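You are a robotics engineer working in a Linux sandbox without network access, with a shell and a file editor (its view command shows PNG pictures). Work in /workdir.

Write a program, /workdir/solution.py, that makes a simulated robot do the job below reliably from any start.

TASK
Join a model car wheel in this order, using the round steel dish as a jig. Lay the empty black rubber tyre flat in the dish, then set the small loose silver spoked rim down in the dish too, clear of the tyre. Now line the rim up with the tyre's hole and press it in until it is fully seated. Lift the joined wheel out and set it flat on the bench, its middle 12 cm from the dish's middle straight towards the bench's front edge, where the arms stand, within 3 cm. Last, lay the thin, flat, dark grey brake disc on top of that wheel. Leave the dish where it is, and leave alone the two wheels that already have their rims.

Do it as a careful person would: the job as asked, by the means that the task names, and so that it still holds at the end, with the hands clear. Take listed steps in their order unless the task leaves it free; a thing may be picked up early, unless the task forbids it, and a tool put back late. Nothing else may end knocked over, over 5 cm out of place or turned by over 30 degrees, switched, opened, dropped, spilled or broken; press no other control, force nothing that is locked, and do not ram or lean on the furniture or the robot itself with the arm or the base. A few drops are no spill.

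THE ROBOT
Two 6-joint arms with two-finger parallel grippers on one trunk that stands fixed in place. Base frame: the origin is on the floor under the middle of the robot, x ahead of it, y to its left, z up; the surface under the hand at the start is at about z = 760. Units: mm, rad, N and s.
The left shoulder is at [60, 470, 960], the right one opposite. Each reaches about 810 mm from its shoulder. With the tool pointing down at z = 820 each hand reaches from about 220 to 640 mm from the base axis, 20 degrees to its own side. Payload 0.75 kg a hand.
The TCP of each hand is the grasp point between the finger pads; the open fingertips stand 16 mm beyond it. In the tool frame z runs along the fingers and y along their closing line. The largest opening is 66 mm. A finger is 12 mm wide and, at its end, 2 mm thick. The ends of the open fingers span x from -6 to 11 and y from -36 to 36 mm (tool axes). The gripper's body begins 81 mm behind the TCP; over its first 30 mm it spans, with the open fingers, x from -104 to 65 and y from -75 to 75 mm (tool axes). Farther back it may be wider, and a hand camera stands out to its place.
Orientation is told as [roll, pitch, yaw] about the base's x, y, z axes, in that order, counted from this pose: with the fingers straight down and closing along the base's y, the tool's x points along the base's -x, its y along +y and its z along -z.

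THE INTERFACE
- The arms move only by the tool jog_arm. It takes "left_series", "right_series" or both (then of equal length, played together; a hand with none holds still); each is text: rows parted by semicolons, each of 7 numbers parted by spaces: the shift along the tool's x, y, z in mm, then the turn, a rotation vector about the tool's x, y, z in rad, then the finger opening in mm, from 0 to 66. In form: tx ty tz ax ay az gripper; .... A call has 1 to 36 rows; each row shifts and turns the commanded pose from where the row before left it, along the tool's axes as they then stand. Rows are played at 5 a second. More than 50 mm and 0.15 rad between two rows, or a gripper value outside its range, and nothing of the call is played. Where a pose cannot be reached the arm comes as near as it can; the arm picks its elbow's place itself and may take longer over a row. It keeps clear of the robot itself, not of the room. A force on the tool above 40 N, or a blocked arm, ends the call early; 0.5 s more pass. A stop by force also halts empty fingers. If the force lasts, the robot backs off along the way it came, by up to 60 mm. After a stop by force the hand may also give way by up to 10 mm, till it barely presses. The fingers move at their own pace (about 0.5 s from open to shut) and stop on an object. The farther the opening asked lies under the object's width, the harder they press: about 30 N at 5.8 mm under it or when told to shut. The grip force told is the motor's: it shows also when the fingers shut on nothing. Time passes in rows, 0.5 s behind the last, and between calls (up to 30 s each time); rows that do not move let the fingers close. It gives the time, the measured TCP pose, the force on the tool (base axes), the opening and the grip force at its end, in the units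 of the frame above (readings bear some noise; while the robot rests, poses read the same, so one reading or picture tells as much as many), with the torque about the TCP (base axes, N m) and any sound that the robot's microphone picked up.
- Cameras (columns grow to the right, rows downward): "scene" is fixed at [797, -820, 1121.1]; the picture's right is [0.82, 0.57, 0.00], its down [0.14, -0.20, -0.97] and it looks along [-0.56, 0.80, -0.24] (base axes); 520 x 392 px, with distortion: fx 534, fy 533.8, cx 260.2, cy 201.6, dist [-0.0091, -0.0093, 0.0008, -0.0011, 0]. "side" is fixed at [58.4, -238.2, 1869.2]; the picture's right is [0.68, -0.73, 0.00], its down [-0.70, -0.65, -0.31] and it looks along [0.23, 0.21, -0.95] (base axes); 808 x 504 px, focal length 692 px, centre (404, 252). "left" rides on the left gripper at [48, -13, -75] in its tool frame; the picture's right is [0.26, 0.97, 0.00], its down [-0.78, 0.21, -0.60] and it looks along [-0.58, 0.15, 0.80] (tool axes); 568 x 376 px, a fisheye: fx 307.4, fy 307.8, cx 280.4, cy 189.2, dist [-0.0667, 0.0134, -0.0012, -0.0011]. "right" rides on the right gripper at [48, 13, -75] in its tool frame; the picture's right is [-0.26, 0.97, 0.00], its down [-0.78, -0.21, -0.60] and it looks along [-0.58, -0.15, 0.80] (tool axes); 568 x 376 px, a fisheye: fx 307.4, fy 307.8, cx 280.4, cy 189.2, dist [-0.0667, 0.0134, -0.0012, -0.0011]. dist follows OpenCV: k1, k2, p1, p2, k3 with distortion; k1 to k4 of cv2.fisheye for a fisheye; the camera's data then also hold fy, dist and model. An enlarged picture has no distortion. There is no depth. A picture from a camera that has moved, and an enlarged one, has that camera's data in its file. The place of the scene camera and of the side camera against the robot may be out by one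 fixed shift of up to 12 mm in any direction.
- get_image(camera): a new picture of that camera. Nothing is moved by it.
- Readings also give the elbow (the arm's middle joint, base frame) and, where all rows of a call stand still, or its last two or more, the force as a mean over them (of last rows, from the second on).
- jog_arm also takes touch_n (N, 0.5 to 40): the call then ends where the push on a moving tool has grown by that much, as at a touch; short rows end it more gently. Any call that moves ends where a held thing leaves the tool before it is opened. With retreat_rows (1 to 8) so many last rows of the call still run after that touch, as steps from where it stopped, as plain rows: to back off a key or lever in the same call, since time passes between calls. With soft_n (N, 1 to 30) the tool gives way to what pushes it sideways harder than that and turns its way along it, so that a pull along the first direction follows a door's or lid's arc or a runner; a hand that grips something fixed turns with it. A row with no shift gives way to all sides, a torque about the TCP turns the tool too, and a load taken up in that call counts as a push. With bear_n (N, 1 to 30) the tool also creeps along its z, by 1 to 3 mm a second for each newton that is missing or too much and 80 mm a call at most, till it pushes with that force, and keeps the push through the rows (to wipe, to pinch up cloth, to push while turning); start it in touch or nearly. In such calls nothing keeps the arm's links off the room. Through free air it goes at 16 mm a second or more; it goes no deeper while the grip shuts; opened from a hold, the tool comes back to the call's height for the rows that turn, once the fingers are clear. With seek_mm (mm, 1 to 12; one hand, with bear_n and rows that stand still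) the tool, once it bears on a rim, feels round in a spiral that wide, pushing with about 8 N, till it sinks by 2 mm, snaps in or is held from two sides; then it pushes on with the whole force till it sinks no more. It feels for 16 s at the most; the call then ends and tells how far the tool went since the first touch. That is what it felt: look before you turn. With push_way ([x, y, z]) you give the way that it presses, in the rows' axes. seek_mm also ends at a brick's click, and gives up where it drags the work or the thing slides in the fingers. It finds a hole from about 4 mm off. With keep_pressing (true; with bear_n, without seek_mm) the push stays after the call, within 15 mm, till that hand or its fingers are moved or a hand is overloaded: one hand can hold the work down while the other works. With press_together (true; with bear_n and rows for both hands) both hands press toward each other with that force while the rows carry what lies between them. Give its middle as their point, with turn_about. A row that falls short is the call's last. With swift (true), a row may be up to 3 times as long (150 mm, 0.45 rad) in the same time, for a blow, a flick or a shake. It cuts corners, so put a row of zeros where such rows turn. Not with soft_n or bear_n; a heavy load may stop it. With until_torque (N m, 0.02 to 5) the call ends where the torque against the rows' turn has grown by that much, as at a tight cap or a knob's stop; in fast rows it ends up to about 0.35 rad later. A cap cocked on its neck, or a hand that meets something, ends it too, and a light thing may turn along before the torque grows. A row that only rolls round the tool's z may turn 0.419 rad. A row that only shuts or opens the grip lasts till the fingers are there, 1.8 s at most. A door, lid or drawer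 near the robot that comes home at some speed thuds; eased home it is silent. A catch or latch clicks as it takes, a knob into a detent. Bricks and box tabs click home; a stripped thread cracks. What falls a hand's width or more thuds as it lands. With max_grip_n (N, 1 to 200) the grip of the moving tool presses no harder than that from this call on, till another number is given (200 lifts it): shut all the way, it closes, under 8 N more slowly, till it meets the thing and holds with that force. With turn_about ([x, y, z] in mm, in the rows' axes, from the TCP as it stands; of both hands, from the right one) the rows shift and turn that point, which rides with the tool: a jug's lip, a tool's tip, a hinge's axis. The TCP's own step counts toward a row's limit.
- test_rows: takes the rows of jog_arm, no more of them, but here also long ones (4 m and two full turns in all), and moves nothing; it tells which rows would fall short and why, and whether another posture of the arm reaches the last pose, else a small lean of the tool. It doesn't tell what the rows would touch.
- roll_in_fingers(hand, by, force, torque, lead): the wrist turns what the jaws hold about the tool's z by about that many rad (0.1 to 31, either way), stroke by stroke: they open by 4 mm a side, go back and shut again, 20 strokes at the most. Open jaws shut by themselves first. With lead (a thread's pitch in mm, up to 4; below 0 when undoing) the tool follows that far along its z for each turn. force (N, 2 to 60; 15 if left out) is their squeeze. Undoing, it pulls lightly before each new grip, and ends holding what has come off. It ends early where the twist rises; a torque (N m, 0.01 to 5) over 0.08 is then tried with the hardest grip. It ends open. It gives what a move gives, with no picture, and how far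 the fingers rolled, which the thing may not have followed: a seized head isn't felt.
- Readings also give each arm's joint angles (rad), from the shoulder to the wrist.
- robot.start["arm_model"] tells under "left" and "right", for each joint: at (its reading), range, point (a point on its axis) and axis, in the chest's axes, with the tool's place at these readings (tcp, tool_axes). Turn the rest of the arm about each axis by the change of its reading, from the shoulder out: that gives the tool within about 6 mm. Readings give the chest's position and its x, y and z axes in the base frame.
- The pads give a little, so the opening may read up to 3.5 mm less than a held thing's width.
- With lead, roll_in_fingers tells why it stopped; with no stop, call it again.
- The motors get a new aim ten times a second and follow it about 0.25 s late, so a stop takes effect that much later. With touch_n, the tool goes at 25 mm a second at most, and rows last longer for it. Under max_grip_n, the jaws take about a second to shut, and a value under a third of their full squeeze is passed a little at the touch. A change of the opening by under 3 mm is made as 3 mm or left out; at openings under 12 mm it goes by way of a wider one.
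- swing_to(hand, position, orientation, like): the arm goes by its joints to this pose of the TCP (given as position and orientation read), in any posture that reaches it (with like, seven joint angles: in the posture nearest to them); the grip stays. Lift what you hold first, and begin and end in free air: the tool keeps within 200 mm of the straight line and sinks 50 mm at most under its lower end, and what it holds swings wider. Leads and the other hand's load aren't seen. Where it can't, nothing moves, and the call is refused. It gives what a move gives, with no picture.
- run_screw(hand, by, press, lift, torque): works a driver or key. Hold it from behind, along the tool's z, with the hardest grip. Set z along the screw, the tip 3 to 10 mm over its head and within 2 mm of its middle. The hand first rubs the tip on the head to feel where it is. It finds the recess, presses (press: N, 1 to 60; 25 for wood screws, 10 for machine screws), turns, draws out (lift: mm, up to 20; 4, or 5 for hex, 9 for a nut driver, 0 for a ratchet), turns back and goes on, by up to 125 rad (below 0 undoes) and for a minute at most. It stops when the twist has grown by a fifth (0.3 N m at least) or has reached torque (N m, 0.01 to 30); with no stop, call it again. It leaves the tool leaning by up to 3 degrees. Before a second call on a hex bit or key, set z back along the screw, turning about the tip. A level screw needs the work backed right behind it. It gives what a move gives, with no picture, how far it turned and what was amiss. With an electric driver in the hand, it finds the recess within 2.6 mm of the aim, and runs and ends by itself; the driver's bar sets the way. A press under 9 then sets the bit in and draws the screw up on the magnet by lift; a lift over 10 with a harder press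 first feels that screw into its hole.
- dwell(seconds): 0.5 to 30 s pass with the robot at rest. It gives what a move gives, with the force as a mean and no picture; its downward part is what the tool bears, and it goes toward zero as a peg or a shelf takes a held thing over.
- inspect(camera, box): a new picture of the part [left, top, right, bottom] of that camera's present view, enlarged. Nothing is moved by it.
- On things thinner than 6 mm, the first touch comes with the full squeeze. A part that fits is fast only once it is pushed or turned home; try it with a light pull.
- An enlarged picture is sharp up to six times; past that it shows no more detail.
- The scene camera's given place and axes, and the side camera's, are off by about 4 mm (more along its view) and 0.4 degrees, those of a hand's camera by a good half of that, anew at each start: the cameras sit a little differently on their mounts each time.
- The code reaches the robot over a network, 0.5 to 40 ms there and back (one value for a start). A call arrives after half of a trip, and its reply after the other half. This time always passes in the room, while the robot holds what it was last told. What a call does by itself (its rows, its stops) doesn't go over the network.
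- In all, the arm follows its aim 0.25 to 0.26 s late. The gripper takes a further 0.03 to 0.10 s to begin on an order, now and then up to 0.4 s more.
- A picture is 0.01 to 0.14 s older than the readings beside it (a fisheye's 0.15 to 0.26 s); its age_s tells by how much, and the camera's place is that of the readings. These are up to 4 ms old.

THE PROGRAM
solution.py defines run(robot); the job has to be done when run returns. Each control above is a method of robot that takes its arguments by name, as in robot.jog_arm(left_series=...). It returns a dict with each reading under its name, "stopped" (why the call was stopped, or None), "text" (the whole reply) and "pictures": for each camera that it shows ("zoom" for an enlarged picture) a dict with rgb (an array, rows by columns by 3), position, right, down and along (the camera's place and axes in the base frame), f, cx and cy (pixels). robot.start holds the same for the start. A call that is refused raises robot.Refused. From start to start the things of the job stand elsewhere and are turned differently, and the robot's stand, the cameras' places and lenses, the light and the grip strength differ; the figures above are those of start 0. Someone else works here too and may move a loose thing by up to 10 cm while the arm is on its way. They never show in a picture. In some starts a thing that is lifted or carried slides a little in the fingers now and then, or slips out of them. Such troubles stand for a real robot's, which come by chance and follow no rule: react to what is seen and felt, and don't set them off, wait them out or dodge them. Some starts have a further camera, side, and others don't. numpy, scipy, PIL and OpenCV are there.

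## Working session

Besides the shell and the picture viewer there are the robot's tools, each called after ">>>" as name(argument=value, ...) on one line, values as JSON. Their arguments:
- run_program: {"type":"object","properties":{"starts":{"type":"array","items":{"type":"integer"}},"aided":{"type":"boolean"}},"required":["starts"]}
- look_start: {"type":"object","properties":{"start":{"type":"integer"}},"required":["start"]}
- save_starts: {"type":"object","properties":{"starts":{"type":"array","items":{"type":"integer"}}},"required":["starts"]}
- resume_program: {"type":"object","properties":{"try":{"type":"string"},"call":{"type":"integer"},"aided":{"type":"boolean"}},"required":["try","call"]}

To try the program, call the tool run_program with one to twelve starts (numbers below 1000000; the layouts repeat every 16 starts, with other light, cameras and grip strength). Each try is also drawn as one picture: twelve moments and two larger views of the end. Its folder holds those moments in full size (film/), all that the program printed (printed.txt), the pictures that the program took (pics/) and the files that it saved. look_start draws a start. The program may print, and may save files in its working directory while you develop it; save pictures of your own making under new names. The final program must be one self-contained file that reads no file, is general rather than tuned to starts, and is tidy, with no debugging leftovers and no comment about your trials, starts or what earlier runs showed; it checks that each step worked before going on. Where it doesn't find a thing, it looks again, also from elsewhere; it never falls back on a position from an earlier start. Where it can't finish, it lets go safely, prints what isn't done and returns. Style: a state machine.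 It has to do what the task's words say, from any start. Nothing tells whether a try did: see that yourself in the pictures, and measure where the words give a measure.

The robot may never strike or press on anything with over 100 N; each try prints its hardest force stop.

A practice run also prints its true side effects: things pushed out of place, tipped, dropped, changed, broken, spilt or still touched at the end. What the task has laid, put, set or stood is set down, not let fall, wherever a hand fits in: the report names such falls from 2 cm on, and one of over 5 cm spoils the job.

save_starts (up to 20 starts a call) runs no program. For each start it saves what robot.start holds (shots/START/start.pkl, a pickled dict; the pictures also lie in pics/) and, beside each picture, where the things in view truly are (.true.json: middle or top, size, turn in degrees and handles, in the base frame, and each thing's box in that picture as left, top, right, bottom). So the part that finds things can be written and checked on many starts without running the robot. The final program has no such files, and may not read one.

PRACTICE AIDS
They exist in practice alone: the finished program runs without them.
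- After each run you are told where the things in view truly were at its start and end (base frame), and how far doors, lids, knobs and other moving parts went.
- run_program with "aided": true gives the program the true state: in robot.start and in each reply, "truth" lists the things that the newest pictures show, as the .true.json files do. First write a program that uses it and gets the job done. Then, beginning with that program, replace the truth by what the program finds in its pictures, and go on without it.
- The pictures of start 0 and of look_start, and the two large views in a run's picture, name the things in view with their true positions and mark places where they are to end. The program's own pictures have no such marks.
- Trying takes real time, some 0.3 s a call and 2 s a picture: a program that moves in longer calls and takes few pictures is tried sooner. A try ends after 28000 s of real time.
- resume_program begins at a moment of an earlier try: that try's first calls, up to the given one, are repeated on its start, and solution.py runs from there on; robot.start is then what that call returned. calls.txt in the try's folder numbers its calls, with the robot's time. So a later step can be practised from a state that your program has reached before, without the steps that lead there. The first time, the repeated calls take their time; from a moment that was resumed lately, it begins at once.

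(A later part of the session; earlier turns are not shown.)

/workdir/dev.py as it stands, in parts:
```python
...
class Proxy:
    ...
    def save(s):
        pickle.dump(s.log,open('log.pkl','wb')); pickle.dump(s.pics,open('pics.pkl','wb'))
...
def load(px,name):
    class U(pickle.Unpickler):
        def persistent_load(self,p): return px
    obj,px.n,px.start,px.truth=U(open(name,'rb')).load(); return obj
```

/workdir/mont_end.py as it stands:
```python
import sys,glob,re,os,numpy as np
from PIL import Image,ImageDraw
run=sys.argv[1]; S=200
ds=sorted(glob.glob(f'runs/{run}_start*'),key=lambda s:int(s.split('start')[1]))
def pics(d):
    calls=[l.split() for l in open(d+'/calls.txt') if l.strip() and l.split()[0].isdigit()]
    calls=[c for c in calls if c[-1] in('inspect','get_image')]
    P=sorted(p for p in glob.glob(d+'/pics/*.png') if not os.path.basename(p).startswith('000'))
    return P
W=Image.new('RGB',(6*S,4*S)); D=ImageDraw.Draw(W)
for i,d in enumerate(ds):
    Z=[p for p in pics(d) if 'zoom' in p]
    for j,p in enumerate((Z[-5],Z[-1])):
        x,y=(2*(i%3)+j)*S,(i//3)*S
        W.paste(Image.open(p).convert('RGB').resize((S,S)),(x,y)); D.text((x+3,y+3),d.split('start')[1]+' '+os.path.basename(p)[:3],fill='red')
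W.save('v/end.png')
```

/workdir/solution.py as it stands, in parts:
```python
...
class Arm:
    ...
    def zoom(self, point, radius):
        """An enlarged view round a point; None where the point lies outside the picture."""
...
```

>>> run_program(starts=[304,305,306,307,310,311,312,313,315,317,318,319])

```text
start 304: the program ran to its end; ended at 286 s after 221 calls; force stops 0; side effects: none; picture: runs/030_start304/film.png
truly, at the start (base frame, mm): front model tyre middle [421.0, 143.0, 765.0], turned 175.0 degrees; steel parts dish middle [478.0, -18.0, 768.0], turned -90.0 degrees; front silver model wheel middle [390.0, 100.0, 764.0], turned -90.0 degrees; bench front strip top [315.0, 50.0, 760.0], turned -90.0 degrees; grey brake disc middle [325.0, -181.0, 762.0], turned 89.0 degrees; red cabin tub middle [506.0, 102.0, 771.0], turned -70.0 degrees; steel tweezers middle [456.0, -250.0, 764.0], turned -90.0 degrees; tweezers leaf middle [451.0, -250.0, 763.0], turned to -0.0 degrees (shut 0.0, open 4.0); red car seat middle [625.0, 251.0, 771.0], turned -150.0 degrees; left-hand red intake duct middle [647.0, 215.0, 765.0], turned -52.0 degrees; small clear bag middle [630.0, 38.0, 763.0]; grey sanding stick middle [465.0, 450.0, 762.0], turned -86.0 degrees; red headlamp cover pair middle [658.0, 25.0, 761.0], turned -99.0 degrees; right-hand red intake duct middle [691.0, 251.0, 766.0], turned -64.0 degrees; toothpick middle [698.0, 86.0, 761.0], turned -100.0 degrees; red roof panel middle [706.0, 235.0, 761.0], turned -90.0 degrees
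truly, at the end (base frame, mm): front model tyre middle [355.0, -17.0, 765.0], turned 158.0 degrees; steel parts dish middle [476.0, -16.0, 768.0], turned -89.0 degrees; front silver model wheel middle [355.0, -17.0, 765.0], turned -101.0 degrees; bench front strip top [315.0, 50.0, 760.0], turned -90.0 degrees; grey brake disc middle [356.0, -17.0, 771.0], turned 98.0 degrees; tweezers leaf middle [451.0, -250.0, 763.0], turned to -0.0 degrees (shut 0.0, open 4.0); grey sanding stick middle [465.0, 450.0, 762.0], turned -86.0 degrees; steel tweezers middle [456.0, -250.0, 764.0], turned -90.0 degrees; kit box lid middle [595.0, -432.0, 780.0], turned 0.0 degrees; red cabin tub middle [506.0, 102.0, 771.0], turned -70.0 degrees; red car seat middle [625.0, 251.0, 771.0], turned -150.0 degrees; left-hand red intake duct middle [647.0, 215.0, 765.0], turned -52.0 degrees; steel paint stirrer middle [532.0, 628.0, 761.0], turned 0.0 degrees; clear window piece middle [438.0, -689.0, 767.0], turned -170.0 degrees; blue decal card middle [675.0, 425.0, 760.0], turned -90.0 degrees; open kit box middle [385.0, -715.0, 784.0], turned 180.0 degrees
truly, parts that move: tweezers leaf turns from 0 (shut) to 4 (open) degrees: -0 at the start, -0 to -0 on the way, -0 at the end
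Setback: the rim isn't clear of the tyre
Done.

start 305: the program ran to its end; ended at 266 s after 215 calls; force stops 0; side effects: none; picture: runs/030_start305/film.png
truly, at the start (base frame, mm): front model tyre middle [284.0, 70.0, 765.0], turned -80.0 degrees; steel parts dish middle [490.0, -72.0, 768.0], turned -90.0 degrees; front silver model wheel middle [390.0, 100.0, 764.0], turned -90.0 degrees; bench front strip top [315.0, 50.0, 760.0], turned -90.0 degrees; grey brake disc middle [436.0, -157.0, 762.0], turned 33.0 degrees; steel tweezers middle [456.0, -250.0, 764.0], turned -90.0 degrees; tweezers leaf middle [452.0, -250.0, 763.0], turned to -0.0 degrees (shut 0.0, open 4.0); red cabin tub middle [506.0, 103.0, 771.0], turned -70.0 degrees; red car seat middle [625.0, 251.0, 771.0], turned -150.0 degrees; left-hand red intake duct middle [647.0, 215.0, 765.0], turned -52.0 degrees; small clear bag middle [630.0, 38.0, 763.0]; kit box lid middle [595.0, -432.0, 780.0], turned 0.0 degrees; grey sanding stick middle [465.0, 450.0, 762.0], turned -86.0 degrees; black chassis pan middle [667.0, -105.0, 770.0], turned -90.0 degrees; red headlamp cover pair middle [658.0, 26.0, 761.0], turned -99.0 degrees; right-hand red intake duct middle [691.0, 251.0, 766.0], turned -64.0 degrees
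truly, at the end (base frame, mm): front model tyre middle [377.0, -76.0, 765.0], turned -104.0 degrees; steel parts dish middle [496.0, -75.0, 768.0], turned -90.0 degrees; front silver model wheel middle [377.0, -76.0, 765.0], turned -100.0 degrees; bench front strip top [315.0, 50.0, 760.0], turned -90.0 degrees; grey brake disc middle [377.0, -76.0, 771.0], turned 40.0 degrees; tweezers leaf middle [452.0, -250.0, 763.0], turned to -0.0 degrees (shut 0.0, open 4.0); steel tweezers middle [456.0, -250.0, 764.0], turned -90.0 degrees; grey sanding stick middle [465.0, 450.0, 762.0], turned -86.0 degrees; kit box lid middle [595.0, -432.0, 780.0], turned 0.0 degrees; red cabin tub middle [506.0, 103.0, 771.0], turned -70.0 degrees; steel paint stirrer middle [531.0, 628.0, 761.0], turned 0.0 degrees; left-hand red intake duct middle [647.0, 215.0, 765.0], turned -52.0 degrees; open kit box middle [385.0, -715.0, 784.0], turned -180.0 degrees; yellow cement brush middle [551.0, 656.0, 763.0], turned 3.0 degrees; right-hand red intake duct middle [691.0, 251.0, 766.0], turned -64.0 degrees; instruction sheet middle [704.0, -237.0, 760.0], its own corners [[576.0, -146.0, 760.0], [575.0, -328.0, 760.0], [832.0, -328.0, 760.0], [833.0, -147.0, 760.0]], 100% lying open
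truly, parts that move: tweezers leaf turns from 0 (shut) to 4 (open) degrees: -0 at the start, -0 to -0 on the way, -0 at the end
Setback: the disc isn't where it was
Done.

start 306: the program ran to its end; ended at 248 s after 201 calls; force stops 0; side effects: none; picture: runs/030_start306/film.png
truly, at the start (base frame, mm): front model tyre middle [378.0, -34.0, 765.0], turned -149.0 degrees; steel parts dish middle [486.0, -30.0, 768.0], turned -90.0 degrees; front silver model wheel middle [390.0, 100.0, 764.0], turned -90.0 degrees; bench front strip top [315.0, 50.0, 760.0], turned -90.0 degrees; grey brake disc middle [386.0, -180.0, 762.0], turned 62.0 degrees; red cabin tub middle [506.0, 102.0, 771.0], turned -70.0 degrees; steel tweezers middle [456.0, -250.0, 764.0], turned -90.0 degrees; tweezers leaf middle [451.0, -250.0, 763.0], turned to -0.0 degrees (shut 0.0, open 4.0); small clear bag middle [630.0, 38.0, 763.0]; red car seat middle [625.0, 251.0, 771.0], turned -150.0 degrees; red headlamp cover pair middle [658.0, 25.0, 761.0], turned -99.0 degrees; left-hand red intake duct middle [647.0, 215.0, 765.0], turned -52.0 degrees; black chassis pan middle [667.0, -105.0, 770.0], turned -90.0 degrees
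truly, at the end (base frame, mm): front model tyre middle [365.0, -27.0, 765.0], turned -146.0 degrees; steel parts dish middle [483.0, -28.0, 768.0], turned -90.0 degrees; front silver model wheel middle [365.0, -27.0, 765.0], turned -79.0 degrees; bench front strip top [315.0, 50.0, 760.0], turned -90.0 degrees; grey brake disc middle [366.0, -27.0, 771.0], turned 75.0 degrees; tweezers leaf middle [451.0, -250.0, 763.0], turned to -0.0 degrees (shut 0.0, open 4.0); steel tweezers middle [456.0, -250.0, 764.0], turned -90.0 degrees; grey sanding stick middle [465.0, 450.0, 762.0], turned -86.0 degrees; kit box lid middle [595.0, -432.0, 780.0], turned 0.0 degrees; red cabin tub middle [506.0, 102.0, 771.0], turned -70.0 degrees; red car seat middle [625.0, 251.0, 771.0], turned -150.0 degrees; steel paint stirrer middle [532.0, 628.0, 761.0], turned 0.0 degrees; left-hand red intake duct middle [647.0, 215.0, 765.0], turned -52.0 degrees; clear window piece middle [438.0, -689.0, 767.0], turned -170.0 degrees; blue decal card middle [675.0, 425.0, 760.0], turned -90.0 degrees; race number decal middle [681.0, 411.0, 761.0], turned -90.0 degrees
truly, parts that move: tweezers leaf turns from 0 (shut) to 4 (open) degrees: -0 at the start, -0 to -0 on the way, -0 at the end
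Done.

start 307: the program ran to its end; ended at 252 s after 193 calls; force stops 0; side effects: none; picture: runs/030_start307/film.png
truly, at the start (base frame, mm): front model tyre middle [397.0, 60.0, 765.0], turned -180.0 degrees; steel parts dish middle [482.0, -41.0, 768.0], turned -90.0 degrees; front silver model wheel middle [390.0, 100.0, 764.0], turned -90.0 degrees; bench front strip top [315.0, 50.0, 760.0], turned -90.0 degrees; grey brake disc middle [346.0, -178.0, 762.0], turned -23.0 degrees; red cabin tub middle [506.0, 102.0, 771.0], turned -70.0 degrees; steel tweezers middle [456.0, -250.0, 764.0], turned -90.0 degrees; tweezers leaf middle [451.0, -250.0, 763.0], turned to -0.0 degrees (shut 0.0, open 4.0); red car seat middle [625.0, 251.0, 771.0], turned -150.0 degrees; left-hand red intake duct middle [647.0, 215.0, 765.0], turned -52.0 degrees; small clear bag middle [630.0, 38.0, 763.0]; grey sanding stick middle [465.0, 450.0, 762.0], turned -86.0 degrees; red headlamp cover pair middle [658.0, 25.0, 761.0], turned -99.0 degrees; right-hand red intake duct middle [691.0, 251.0, 766.0], turned -64.0 degrees; toothpick middle [698.0, 86.0, 761.0], turned -100.0 degrees; toothpick middle [687.0, 30.0, 766.0], turned -171.0 degrees
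truly, at the end (base frame, mm): front model tyre middle [360.0, -44.0, 765.0], turned 180.0 degrees; steel parts dish middle [478.0, -45.0, 768.0], turned -90.0 degrees; front silver model wheel middle [360.0, -44.0, 765.0], turned -139.0 degrees; bench front strip top [315.0, 50.0, 760.0], turned -90.0 degrees; grey brake disc middle [360.0, -45.0, 771.0], turned -17.0 degrees; tweezers leaf middle [451.0, -250.0, 763.0], turned to -0.0 degrees (shut 0.0, open 4.0); steel tweezers middle [456.0, -250.0, 764.0], turned -90.0 degrees; grey sanding stick middle [465.0, 450.0, 762.0], turned -86.0 degrees; kit box lid middle [595.0, -432.0, 780.0], turned 0.0 degrees; red cabin tub middle [506.0, 102.0, 771.0], turned -70.0 degrees; red car seat middle [625.0, 251.0, 771.0], turned -150.0 degrees; left-hand red intake duct middle [647.0, 215.0, 765.0], turned -52.0 degrees; steel paint stirrer middle [532.0, 628.0, 761.0], turned 0.0 degrees; clear window piece middle [438.0, -689.0, 767.0], turned -170.0 degrees; blue decal card middle [675.0, 425.0, 760.0], turned -90.0 degrees; race number decal middle [681.0, 411.0, 761.0], turned -90.0 degrees
truly, parts that move: tweezers leaf turns from 0 (shut) to 4 (open) degrees: -0 at the start, -0 to -0 on the way, -0 at the end
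Setback: the tyre isn't where it was
Done.

start 310: the program ran to its end; ended at 235 s after 191 calls; force stops 0; side effects: none; picture: runs/030_start310/film.png
truly, at the start (base frame, mm): front model tyre middle [363.0, 20.0, 765.0], turned -63.0 degrees; steel parts dish middle [483.0, -64.0, 768.0], turned -90.0 degrees; front silver model wheel middle [390.0, 100.0, 764.0], turned -90.0 degrees; bench front strip top [315.0, 50.0, 760.0], turned -90.0 degrees; grey brake disc middle [304.0, -171.0, 762.0], turned -132.0 degrees; red cabin tub middle [506.0, 102.0, 771.0], turned -70.0 degrees; steel tweezers middle [456.0, -250.0, 764.0], turned -90.0 degrees; tweezers leaf middle [451.0, -250.0, 763.0], turned to -0.0 degrees (shut 0.0, open 4.0); small clear bag middle [630.0, 38.0, 763.0]; red headlamp cover pair middle [658.0, 25.0, 761.0], turned -99.0 degrees; red car seat middle [625.0, 251.0, 771.0], turned -150.0 degrees; left-hand red intake duct middle [647.0, 215.0, 765.0], turned -52.0 degrees; toothpick middle [687.0, 30.0, 766.0], turned -171.0 degrees; toothpick middle [698.0, 86.0, 761.0], turned -100.0 degrees; red dashboard middle [693.0, 16.0, 769.0], turned -169.0 degrees; black rear subframe middle [727.0, 41.0, 762.0], turned -110.0 degrees
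truly, at the end (base frame, mm): front model tyre middle [364.0, -66.0, 765.0], turned -73.0 degrees; steel parts dish middle [483.0, -67.0, 768.0], turned -91.0 degrees; front silver model wheel middle [364.0, -66.0, 765.0], turned -113.0 degrees; bench front strip top [315.0, 50.0, 760.0], turned -90.0 degrees; grey brake disc middle [365.0, -66.0, 771.0], turned -129.0 degrees; tweezers leaf middle [451.0, -250.0, 763.0], turned to -0.0 degrees (shut 0.0, open 4.0); steel tweezers middle [456.0, -250.0, 764.0], turned -90.0 degrees; grey sanding stick middle [465.0, 450.0, 762.0], turned -86.0 degrees; kit box lid middle [595.0, -432.0, 780.0], turned 0.0 degrees; red cabin tub middle [506.0, 102.0, 771.0], turned -70.0 degrees; red car seat middle [625.0, 251.0, 771.0], turned -150.0 degrees; left-hand red intake duct middle [647.0, 215.0, 765.0], turned -52.0 degrees; steel paint stirrer middle [532.0, 628.0, 761.0], turned 0.0 degrees; blue decal card middle [675.0, 425.0, 760.0], turned -90.0 degrees; race number decal middle [681.0, 411.0, 761.0], turned -90.0 degrees; open kit box middle [385.0, -715.0, 784.0], turned 180.0 degrees
truly, parts that move: tweezers leaf turns from 0 (shut) to 4 (open) degrees: -0 at the start, -0 to -0 on the way, -0 at the end
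Done.

start 311: the program ran to its end; ended at 297 s after 226 calls; force stops 0; side effects: none; picture: runs/030_start311/film.png
truly, at the start (base frame, mm): front model tyre middle [348.0, 143.0, 765.0], turned -136.0 degrees; steel parts dish middle [476.0, -78.0, 768.0], turned -90.0 degrees; front silver model wheel middle [390.0, 100.0, 764.0], turned -90.0 degrees; bench front strip top [315.0, 50.0, 760.0], turned -90.0 degrees; grey brake disc middle [386.0, -187.0, 762.0], turned -76.0 degrees; red cabin tub middle [506.0, 102.0, 771.0], turned -70.0 degrees; steel tweezers middle [456.0, -250.0, 764.0], turned -90.0 degrees; tweezers leaf middle [451.0, -250.0, 763.0], turned to -0.0 degrees (shut 0.0, open 4.0); small clear bag middle [630.0, 38.0, 763.0]; red car seat middle [625.0, 251.0, 771.0], turned -150.0 degrees; left-hand red intake duct middle [647.0, 215.0, 765.0], turned -52.0 degrees; red headlamp cover pair middle [658.0, 25.0, 761.0], turned -99.0 degrees; toothpick middle [687.0, 30.0, 766.0], turned -171.0 degrees; toothpick middle [698.0, 86.0, 761.0], turned -100.0 degrees; red dashboard middle [693.0, 16.0, 769.0], turned -169.0 degrees; black chassis pan middle [667.0, -105.0, 770.0], turned -90.0 degrees
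truly, at the end (base frame, mm): front model tyre middle [361.0, -77.0, 765.0], turned -151.0 degrees; steel parts dish middle [480.0, -78.0, 768.0], turned -91.0 degrees; front silver model wheel middle [361.0, -77.0, 765.0], turned -98.0 degrees; bench front strip top [315.0, 50.0, 760.0], turned -90.0 degrees; grey brake disc middle [362.0, -78.0, 771.0], turned -63.0 degrees; tweezers leaf middle [451.0, -250.0, 763.0], turned to -0.0 degrees (shut 0.0, open 4.0); steel tweezers middle [456.0, -250.0, 764.0], turned -90.0 degrees; grey sanding stick middle [465.0, 450.0, 762.0], turned -86.0 degrees; kit box lid middle [595.0, -432.0, 780.0], turned 0.0 degrees; red cabin tub middle [506.0, 102.0, 771.0], turned -70.0 degrees; red car seat middle [625.0, 251.0, 771.0], turned -150.0 degrees; clear window piece middle [438.0, -689.0, 767.0], turned -170.0 degrees; left-hand red intake duct middle [647.0, 215.0, 765.0], turned -52.0 degrees; steel paint stirrer middle [532.0, 628.0, 761.0], turned 0.0 degrees; open kit box middle [385.0, -715.0, 784.0], turned 180.0 degrees; blue decal card middle [675.0, 425.0, 760.0], turned -90.0 degrees
truly, parts that move: tweezers leaf turns from 0 (shut) to 4 (open) degrees: -0 at the start, -0 to -0 on the way, -0 at the end
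Done.

start 312: the program ran to its end; ended at 257 s after 198 calls; force stops 0; side effects: none; picture: runs/030_start312/film.png
truly, at the start (base frame, mm): front model tyre middle [342.0, 35.0, 765.0], turned -12.0 degrees; steel parts dish middle [465.0, 24.0, 768.0], turned -90.0 degrees; front silver model wheel middle [390.0, 150.0, 764.0], turned -90.0 degrees; bench front strip top [315.0, 100.0, 760.0], turned -90.0 degrees; grey brake disc middle [367.0, -185.0, 762.0], turned 113.0 degrees; red cabin tub middle [506.0, 152.0, 771.0], turned -70.0 degrees; tweezers leaf middle [451.0, -200.0, 763.0], turned to -0.0 degrees (shut 0.0, open 4.0); steel tweezers middle [456.0, -200.0, 764.0], turned -90.0 degrees; red car seat middle [625.0, 301.0, 771.0], turned -150.0 degrees; small clear bag middle [630.0, 88.0, 763.0]; left-hand red intake duct middle [647.0, 265.0, 765.0], turned -52.0 degrees; red headlamp cover pair middle [658.0, 75.0, 761.0], turned -99.0 degrees; grey sanding stick middle [465.0, 500.0, 762.0], turned -86.0 degrees; toothpick middle [698.0, 136.0, 761.0], turned -100.0 degrees; toothpick middle [687.0, 80.0, 766.0], turned -171.0 degrees; right-hand red intake duct middle [691.0, 301.0, 766.0], turned -64.0 degrees
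truly, at the end (base frame, mm): front model tyre middle [348.0, 26.0, 765.0], turned -5.0 degrees; steel parts dish middle [465.0, 28.0, 768.0], turned -89.0 degrees; front silver model wheel middle [348.0, 26.0, 765.0], turned -105.0 degrees; bench front strip top [315.0, 100.0, 760.0], turned -90.0 degrees; grey brake disc middle [349.0, 27.0, 771.0], turned 133.0 degrees; tweezers leaf middle [451.0, -200.0, 763.0], turned to -0.0 degrees (shut 0.0, open 4.0); steel tweezers middle [456.0, -200.0, 764.0], turned -90.0 degrees; grey sanding stick middle [465.0, 500.0, 762.0], turned -86.0 degrees; kit box lid middle [595.0, -382.0, 780.0], turned 0.0 degrees; red cabin tub middle [506.0, 152.0, 771.0], turned -70.0 degrees; red car seat middle [625.0, 301.0, 771.0], turned -150.0 degrees; clear window piece middle [438.0, -639.0, 767.0], turned -170.0 degrees; open kit box middle [385.0, -665.0, 784.0], turned 180.0 degrees; left-hand red intake duct middle [647.0, 265.0, 765.0], turned -52.0 degrees; rear silver model wheel middle [413.0, -687.0, 767.0], turned -90.0 degrees; red body shell middle [345.0, -711.0, 782.0], turned -92.0 degrees
truly, parts that move: tweezers leaf turns from 0 (shut) to 4 (open) degrees: -0 at the start, -0 to -0 on the way, -0 at the end
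Done.

start 313: the program ran to its end; ended at 259 s after 199 calls; force stops 0; side effects: none; picture: runs/030_start313/film.png
truly, at the start (base frame, mm): front model tyre middle [378.0, 44.0, 765.0], turned 159.0 degrees; steel parts dish middle [484.0, 23.0, 768.0], turned -90.0 degrees; front silver model wheel middle [390.0, 200.0, 764.0], turned -90.0 degrees; bench front strip top [315.0, 150.0, 760.0], turned -90.0 degrees; grey brake disc middle [296.0, -30.0, 762.0], turned -162.0 degrees; steel tweezers middle [456.0, -150.0, 764.0], turned -90.0 degrees; tweezers leaf middle [451.0, -150.0, 763.0], turned to -0.0 degrees (shut 0.0, open 4.0); red cabin tub middle [506.0, 202.0, 771.0], turned -70.0 degrees; red car seat middle [625.0, 351.0, 771.0], turned -150.0 degrees; small clear bag middle [630.0, 138.0, 763.0]; left-hand red intake duct middle [647.0, 315.0, 765.0], turned -52.0 degrees; black chassis pan middle [667.0, -5.0, 770.0], turned -90.0 degrees; kit box lid middle [595.0, -332.0, 780.0], turned 0.0 degrees; grey sanding stick middle [465.0, 550.0, 762.0], turned -86.0 degrees; red headlamp cover pair middle [658.0, 125.0, 761.0], turned -99.0 degrees; instruction sheet middle [704.0, -137.0, 760.0], its own corners [[576.0, -46.0, 760.0], [575.0, -228.0, 760.0], [832.0, -229.0, 760.0], [833.0, -47.0, 760.0]], 100% lying open
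truly, at the end (base frame, mm): front model tyre middle [364.0, 23.0, 765.0], turned 152.0 degrees; steel parts dish middle [482.0, 25.0, 768.0], turned -90.0 degrees; front silver model wheel middle [364.0, 23.0, 765.0], turned -99.0 degrees; bench front strip top [315.0, 150.0, 760.0], turned -90.0 degrees; grey brake disc middle [364.0, 23.0, 771.0], turned -153.0 degrees; tweezers leaf middle [451.0, -150.0, 763.0], turned to -0.0 degrees (shut 0.0, open 4.0); red cabin tub middle [506.0, 202.0, 771.0], turned -70.0 degrees; grey sanding stick middle [465.0, 550.0, 762.0], turned -86.0 degrees; steel tweezers middle [456.0, -150.0, 764.0], turned -90.0 degrees; kit box lid middle [595.0, -332.0, 780.0], turned 0.0 degrees; clear window piece middle [438.0, -589.0, 767.0], turned -170.0 degrees; open kit box middle [385.0, -615.0, 784.0], turned 180.0 degrees; red car seat middle [625.0, 351.0, 771.0], turned -150.0 degrees; red body shell middle [345.0, -661.0, 782.0], turned -92.0 degrees; rear model tyre middle [413.0, -637.0, 767.0], turned -90.0 degrees; left-hand red intake duct middle [647.0, 315.0, 765.0], turned -52.0 degrees
truly, parts that move: tweezers leaf turns from 0 (shut) to 4 (open) degrees: -0 at the start, -0 to -0 on the way, -0 at the end
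Done.

start 315: the program ran to its end; ended at 296 s after 223 calls; force stops 0; side effects: none; picture: runs/030_start315/film.png
truly, at the start (base frame, mm): front model tyre middle [418.0, -16.0, 765.0], turned 4.0 degrees; steel parts dish middle [538.0, -13.0, 768.0], turned -90.0 degrees; front silver model wheel middle [440.0, 150.0, 764.0], turned -90.0 degrees; bench front strip top [365.0, 100.0, 760.0], turned -90.0 degrees; grey brake disc middle [342.0, -112.0, 762.0], turned -14.0 degrees; red cabin tub middle [556.0, 152.0, 771.0], turned -70.0 degrees; tweezers leaf middle [501.0, -200.0, 763.0], turned to -0.0 degrees (shut 0.0, open 4.0); steel tweezers middle [506.0, -200.0, 764.0], turned -90.0 degrees; small clear bag middle [680.0, 88.0, 763.0]; red car seat middle [675.0, 301.0, 771.0], turned -150.0 degrees; red headlamp cover pair middle [708.0, 75.0, 761.0], turned -99.0 degrees; left-hand red intake duct middle [697.0, 265.0, 765.0], turned -52.0 degrees; kit box lid middle [645.0, -382.0, 780.0], turned 0.0 degrees; toothpick middle [737.0, 80.0, 766.0], turned -171.0 degrees; toothpick middle [748.0, 136.0, 761.0], turned -100.0 degrees; toothpick middle [743.0, 62.0, 761.0], turned -106.0 degrees
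truly, at the end (base frame, mm): front model tyre middle [407.0, -16.0, 765.0], turned 3.0 degrees; steel parts dish middle [527.0, -17.0, 768.0], turned -90.0 degrees; front silver model wheel middle [407.0, -16.0, 765.0], turned -104.0 degrees; bench front strip top [365.0, 100.0, 760.0], turned -90.0 degrees; grey brake disc middle [408.0, -16.0, 771.0], turned -13.0 degrees; tweezers leaf middle [501.0, -200.0, 763.0], turned to -0.0 degrees (shut 0.0, open 4.0); steel tweezers middle [506.0, -200.0, 764.0], turned -90.0 degrees; grey sanding stick middle [515.0, 500.0, 762.0], turned -86.0 degrees; kit box lid middle [645.0, -382.0, 780.0], turned 0.0 degrees; red cabin tub middle [556.0, 152.0, 771.0], turned -70.0 degrees; clear window piece middle [488.0, -639.0, 767.0], turned -170.0 degrees; open kit box middle [435.0, -665.0, 784.0], turned 180.0 degrees; red car seat middle [675.0, 301.0, 771.0], turned -150.0 degrees; red body shell middle [395.0, -711.0, 782.0], turned -92.0 degrees; rear model tyre middle [463.0, -687.0, 767.0], turned -90.0 degrees; left-hand red intake duct middle [697.0, 265.0, 765.0], turned -52.0 degrees
truly, parts that move: tweezers leaf turns from 0 (shut) to 4 (open) degrees: -0 at the start, -0 to -0 on the way, -0 at the end
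Done.

start 317: the program ran to its end; ended at 292 s after 218 calls; force stops 0; side effects: none; picture: runs/030_start317/film.png
truly, at the start (base frame, mm): front model tyre middle [359.0, -5.0, 765.0], turned -35.0 degrees; steel parts dish middle [481.0, -21.0, 768.0], turned -90.0 degrees; front silver model wheel middle [390.0, 150.0, 764.0], turned -90.0 degrees; bench front strip top [315.0, 100.0, 760.0], turned -90.0 degrees; grey brake disc middle [380.0, 35.0, 762.0], turned 164.0 degrees; steel tweezers middle [456.0, -200.0, 764.0], turned -90.0 degrees; tweezers leaf middle [452.0, -200.0, 763.0], turned to -0.0 degrees (shut 0.0, open 4.0); red cabin tub middle [506.0, 153.0, 771.0], turned -70.0 degrees; black chassis pan middle [667.0, -55.0, 770.0], turned -90.0 degrees; kit box lid middle [595.0, -382.0, 780.0], turned 0.0 degrees; instruction sheet middle [704.0, -187.0, 760.0], its own corners [[576.0, -96.0, 760.0], [575.0, -278.0, 760.0], [832.0, -278.0, 760.0], [833.0, -97.0, 760.0]], 100% lying open; small clear bag middle [630.0, 88.0, 763.0]; model engine middle [718.0, -57.0, 774.0], turned -90.0 degrees; red headlamp cover pair middle [658.0, 76.0, 761.0], turned -99.0 degrees; red dashboard middle [693.0, 66.0, 769.0], turned -169.0 degrees; toothpick middle [687.0, 80.0, 766.0], turned -171.0 degrees
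truly, at the end (base frame, mm): front model tyre middle [360.0, -24.0, 765.0], turned -45.0 degrees; steel parts dish middle [480.0, -25.0, 768.0], turned -90.0 degrees; front silver model wheel middle [360.0, -24.0, 765.0], turned -109.0 degrees; bench front strip top [315.0, 100.0, 760.0], turned -90.0 degrees; grey brake disc middle [362.0, -25.0, 771.0], turned 160.0 degrees; tweezers leaf middle [452.0, -200.0, 763.0], turned to -0.0 degrees (shut 0.0, open 4.0); grey sanding stick middle [465.0, 500.0, 762.0], turned -86.0 degrees; steel tweezers middle [456.0, -200.0, 764.0], turned -90.0 degrees; kit box lid middle [595.0, -382.0, 780.0], turned 0.0 degrees; red cabin tub middle [506.0, 153.0, 771.0], turned -70.0 degrees; red car seat middle [625.0, 301.0, 771.0], turned -150.0 degrees; clear window piece middle [438.0, -639.0, 767.0], turned -170.0 degrees; open kit box middle [385.0, -665.0, 784.0], turned -180.0 degrees; left-hand red intake duct middle [647.0, 265.0, 765.0], turned -52.0 degrees; red body shell middle [345.0, -710.0, 782.0], turned -92.0 degrees; rear model tyre middle [413.0, -687.0, 767.0], turned -90.0 degrees
truly, parts that move: tweezers leaf turns from 0 (shut) to 4 (open) degrees: -0 at the start, -0 to -0 on the way, -0 at the end
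Setback: the tyre isn't where it was
Done.

start 318: the program ran to its end; ended at 246 s after 190 calls; force stops 0; side effects: none; picture: runs/030_start318/film.png
truly, at the start (base frame, mm): front model tyre middle [379.0, -73.0, 765.0], turned 150.0 degrees; steel parts dish middle [470.0, -60.0, 768.0], turned -90.0 degrees; front silver model wheel middle [390.0, 100.0, 764.0], turned -90.0 degrees; bench front strip top [315.0, 50.0, 760.0], turned -90.0 degrees; grey brake disc middle [429.0, -231.0, 762.0], turned 13.0 degrees; tweezers leaf middle [452.0, -250.0, 763.0], turned to -0.0 degrees (shut 0.0, open 4.0); steel tweezers middle [456.0, -250.0, 764.0], turned -90.0 degrees; kit box lid middle [595.0, -432.0, 780.0], turned 0.0 degrees; red cabin tub middle [506.0, 103.0, 771.0], turned -70.0 degrees; black chassis pan middle [667.0, -105.0, 770.0], turned -90.0 degrees; instruction sheet middle [704.0, -237.0, 760.0], its own corners [[576.0, -146.0, 760.0], [575.0, -328.0, 760.0], [832.0, -328.0, 760.0], [833.0, -147.0, 760.0]], 100% lying open; model engine middle [718.0, -107.0, 774.0], turned -90.0 degrees; small clear bag middle [630.0, 38.0, 763.0]; red car seat middle [625.0, 251.0, 771.0], turned -150.0 degrees; silver exhaust silencer middle [753.0, -116.0, 766.0], turned -90.0 degrees; red headlamp cover pair middle [658.0, 26.0, 761.0], turned -99.0 degrees
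truly, at the end (base frame, mm): front model tyre middle [352.0, -59.0, 765.0], turned 154.0 degrees; steel parts dish middle [473.0, -62.0, 768.0], turned -91.0 degrees; front silver model wheel middle [352.0, -59.0, 765.0], turned -99.0 degrees; bench front strip top [315.0, 50.0, 760.0], turned -90.0 degrees; grey brake disc middle [351.0, -61.0, 771.0], turned 52.0 degrees; tweezers leaf middle [452.0, -250.0, 763.0], turned to -0.0 degrees (shut 0.0, open 4.0); steel tweezers middle [456.0, -250.0, 764.0], turned -90.0 degrees; grey sanding stick middle [465.0, 450.0, 762.0], turned -86.0 degrees; kit box lid middle [595.0, -432.0, 780.0], turned 0.0 degrees; red cabin tub middle [506.0, 103.0, 771.0], turned -70.0 degrees; red car seat middle [625.0, 251.0, 771.0], turned -150.0 degrees; steel paint stirrer middle [531.0, 628.0, 761.0], turned 0.0 degrees; clear window piece middle [438.0, -689.0, 767.0], turned -170.0 degrees; left-hand red intake duct middle [647.0, 215.0, 765.0], turned -52.0 degrees; blue decal card middle [675.0, 425.0, 760.0], turned -90.0 degrees; open kit box middle [385.0, -715.0, 784.0], turned -180.0 degrees
truly, parts that move: tweezers leaf turns from 0 (shut) to 4 (open) degrees: -0 at the start, -0 to -0 on the way, -0 at the end
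Done.

start 319: the program ran to its end; ended at 248 s after 195 calls; force stops 0; side effects: none; picture: runs/030_start319/film.png
truly, at the start (base frame, mm): front model tyre middle [394.0, 119.0, 765.0], turned -143.0 degrees; steel parts dish middle [487.0, 33.0, 768.0], turned -90.0 degrees; front silver model wheel middle [390.0, 200.0, 764.0], turned -90.0 degrees; bench front strip top [315.0, 150.0, 760.0], turned -90.0 degrees; grey brake disc middle [368.0, -89.0, 762.0], turned -88.0 degrees; steel tweezers middle [456.0, -150.0, 764.0], turned -90.0 degrees; tweezers leaf middle [451.0, -150.0, 763.0], turned to -0.0 degrees (shut 0.0, open 4.0); red cabin tub middle [506.0, 202.0, 771.0], turned -70.0 degrees; red car seat middle [625.0, 351.0, 771.0], turned -150.0 degrees; small clear bag middle [630.0, 138.0, 763.0]; left-hand red intake duct middle [647.0, 315.0, 765.0], turned -52.0 degrees; red headlamp cover pair middle [658.0, 125.0, 761.0], turned -99.0 degrees; black chassis pan middle [667.0, -5.0, 770.0], turned -90.0 degrees; grey sanding stick middle [465.0, 550.0, 762.0], turned -86.0 degrees; toothpick middle [698.0, 186.0, 761.0], turned -100.0 degrees; toothpick middle [687.0, 130.0, 766.0], turned -171.0 degrees
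truly, at the end (base frame, mm): front model tyre middle [365.0, 31.0, 765.0], turned -151.0 degrees; steel parts dish middle [484.0, 32.0, 768.0], turned -91.0 degrees; front silver model wheel middle [365.0, 31.0, 765.0], turned -109.0 degrees; bench front strip top [315.0, 150.0, 760.0], turned -90.0 degrees; grey brake disc middle [364.0, 31.0, 771.0], turned -75.0 degrees; tweezers leaf middle [451.0, -150.0, 763.0], turned to -0.0 degrees (shut 0.0, open 4.0); steel tweezers middle [456.0, -150.0, 764.0], turned -90.0 degrees; red cabin tub middle [506.0, 202.0, 771.0], turned -70.0 degrees; grey sanding stick middle [465.0, 550.0, 762.0], turned -86.0 degrees; kit box lid middle [595.0, -332.0, 780.0], turned 0.0 degrees; clear window piece middle [438.0, -589.0, 767.0], turned -170.0 degrees; open kit box middle [385.0, -615.0, 784.0], turned 180.0 degrees; red body shell middle [345.0, -661.0, 782.0], turned -92.0 degrees; red car seat middle [625.0, 351.0, 771.0], turned -150.0 degrees; left-hand red intake duct middle [647.0, 315.0, 765.0], turned -52.0 degrees; right-hand red intake duct middle [691.0, 351.0, 766.0], turned -64.0 degrees
truly, parts that move: tweezers leaf turns from 0 (shut) to 4 (open) degrees: -0 at the start, -0 to -0 on the way, -0 at the end
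Done.
```

```bash
cd /workdir && cmp solution.py runs/030_start319/solution.py && echo "same file"; grep -n "dbg\|truth\|open(\|/workdir" solution.py; python3 mont_end.py 030; python3 - <<'EOF'
import json,glob,os,numpy as np
from PIL import Image,ImageDraw
# dish at start, dish at end, wheel, disc (from the run's reply)
T={304:(478,-18,476,-16,355,-17,356,-17),305:(490,-72,496,-75,377,-76,377,-76),306:(486,-30,483,-28,365,-27,366,-27),307:(482,-41,478,-45,360,-44,360,-45),
310:(483,-64,483,-67,364,-66,365,-66),311:(476,-78,480,-78,361,-77,362,-78),312:(465,24,465,28,348,26,349,27),313:(484,23,482,25,364,23,364,23),
315:(538,-13,527,-17,407,-16,408,-16),317:(481,-21,480,-25,360,-24,362,-25),318:(470,-60,473,-62,352,-59,351,-61),319:(487,33,484,32,365,31,364,31)}
A=np.array(list(T.values()),float).reshape(-1,4,2); n=lambda v:np.linalg.norm(v,axis=1).max().round(1)
print('max dish shift',n(A[:,1]-A[:,0]),'wheel vs end dish',n(A[:,2]-A[:,1]+[120,0]),'vs start dish',n(A[:,2]-A[:,0]+[120,0]),'disc vs wheel',n(A[:,3]-A[:,2]))
S=130; W=Image.new('RGB',(10*S,4*S)); D=ImageDraw.Draw(W)
for r,s in enumerate((304,305,307,317)):
    Z=[p for p in sorted(glob.glob(f'runs/030_start{s}/pics/*zoom.png')) if int(os.path.basename(p)[:3])>49]
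    if s==304:
        k=Z[7:17]
    else:
        sd=[np.asarray(Image.open(p).convert('L').resize((60,60)))[18:42,18:42].std() for p in Z]; i=int(np.argmin(sd)); k=Z[max(i-1,0):i+4]
    for i,p in enumerate(k):
        im=Image.open(p).convert('RGB'); j=json.load(open(p[:-4]+'.json')); o=np.array(j['position']); M=np.stack([j['right'],j['down'],j['along']],1)
        v=M@np.array([(im.size[0]/2-j['cx'])/j['f'],(im.size[1]/2-j['cy'])/j['f'],1]); q=o+v*(765-o[2])/v[2]
        W.paste(im.resize((S,S)),(i*S,r*S)); D.text((i*S+2,r*S+2),'%d/%s %d %d'%(s,os.path.basename(p)[:3],q[0],q[1]),fill='red')
W.save('v/setb.png')
EOF
```

```text
same file
max dish shift 11.7 wheel vs end dish 3.6 vs start dish 11.4 disc vs wheel 2.2
```

View /workdir/v/end.png

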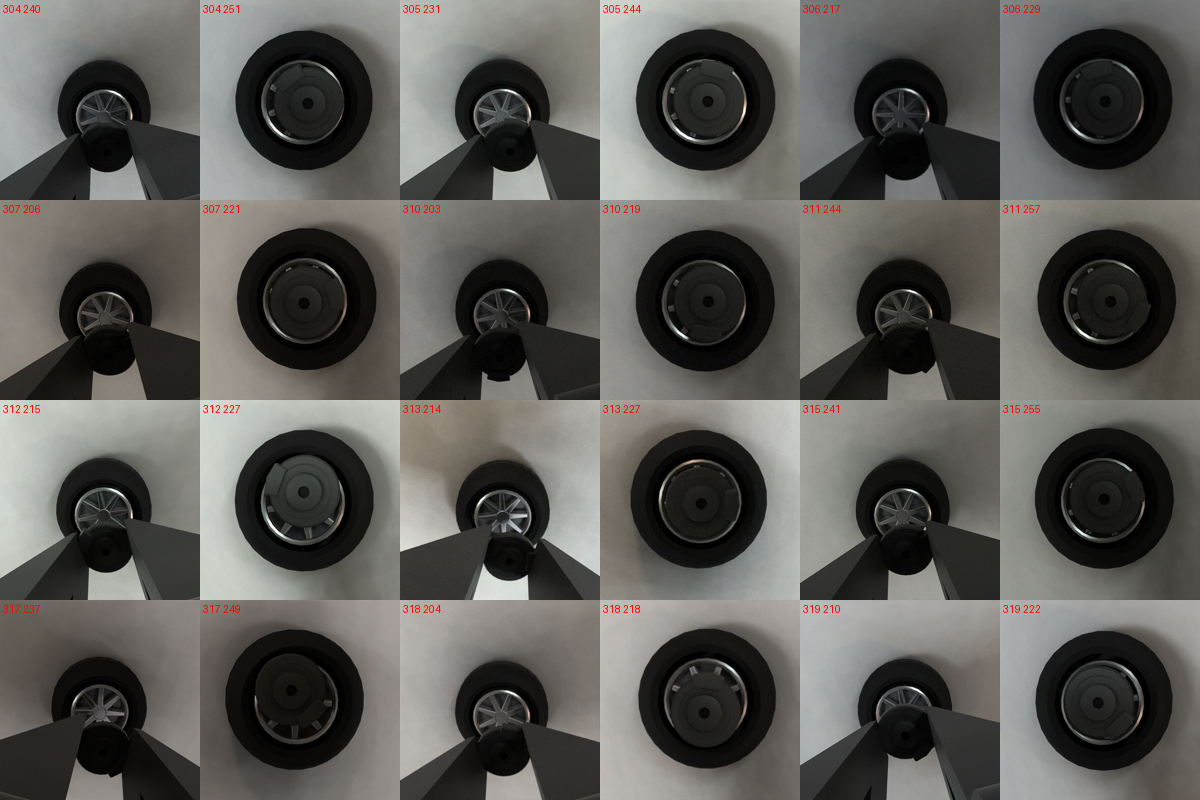

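View /workdir/v/setb.png

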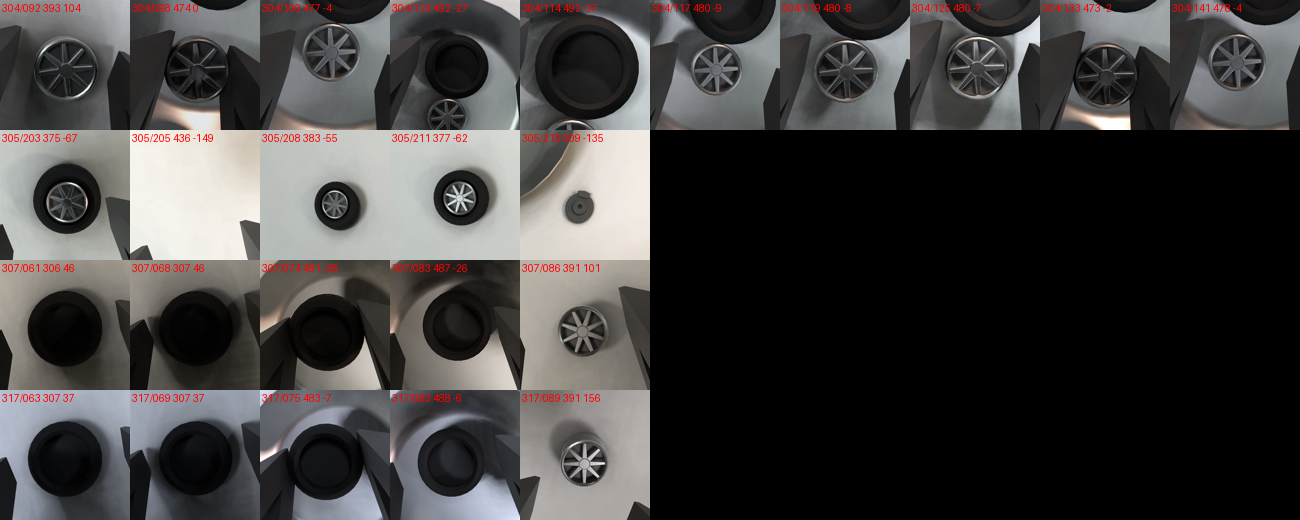

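```bash
cd /workdir && ls -l solution.py && python3 -c "import ast;ast.parse(open('solution.py').read());print('parses')" && wc -l solution.py && grep -nE "truth|dbg|open\(|imwrite|pickle|np\.load" solution.py; ls
```

```text
-rw-r--r-- 1 agent agent 60474 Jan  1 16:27 solution.py
parses
1370 solution.py
__pycache__
build.sh
cal1.py
cal2.py
core.py
dev.py
dev.sh
devrun.py
disc3.pkl
disc_cases.pkl
ex.py
faults.py
final.sh
final_024.py
fing.py
jarm.py
kin.py
lib.py
mont.py
mont_end.py
obs.pkl
pics
pv.py
rect.py
runs
shots
showp.py
solution.py
src
start0
summ.py
t2.py
t_ba.py
t_bore.py
t_conf.py
t_cover.py
t_disc.py
t_disc2.py
t_disc3.py
t_fr.py
t_lift.py
t_relax.py
t_scan.py
t_spoke.py
t_tau.py
t_tau2.py
t_ty.py
t_ty2.py
t_ty3.py
t_ty4.py
t_ty5.py
tr.py
tyre_cases.pkl
v
vis.py
```

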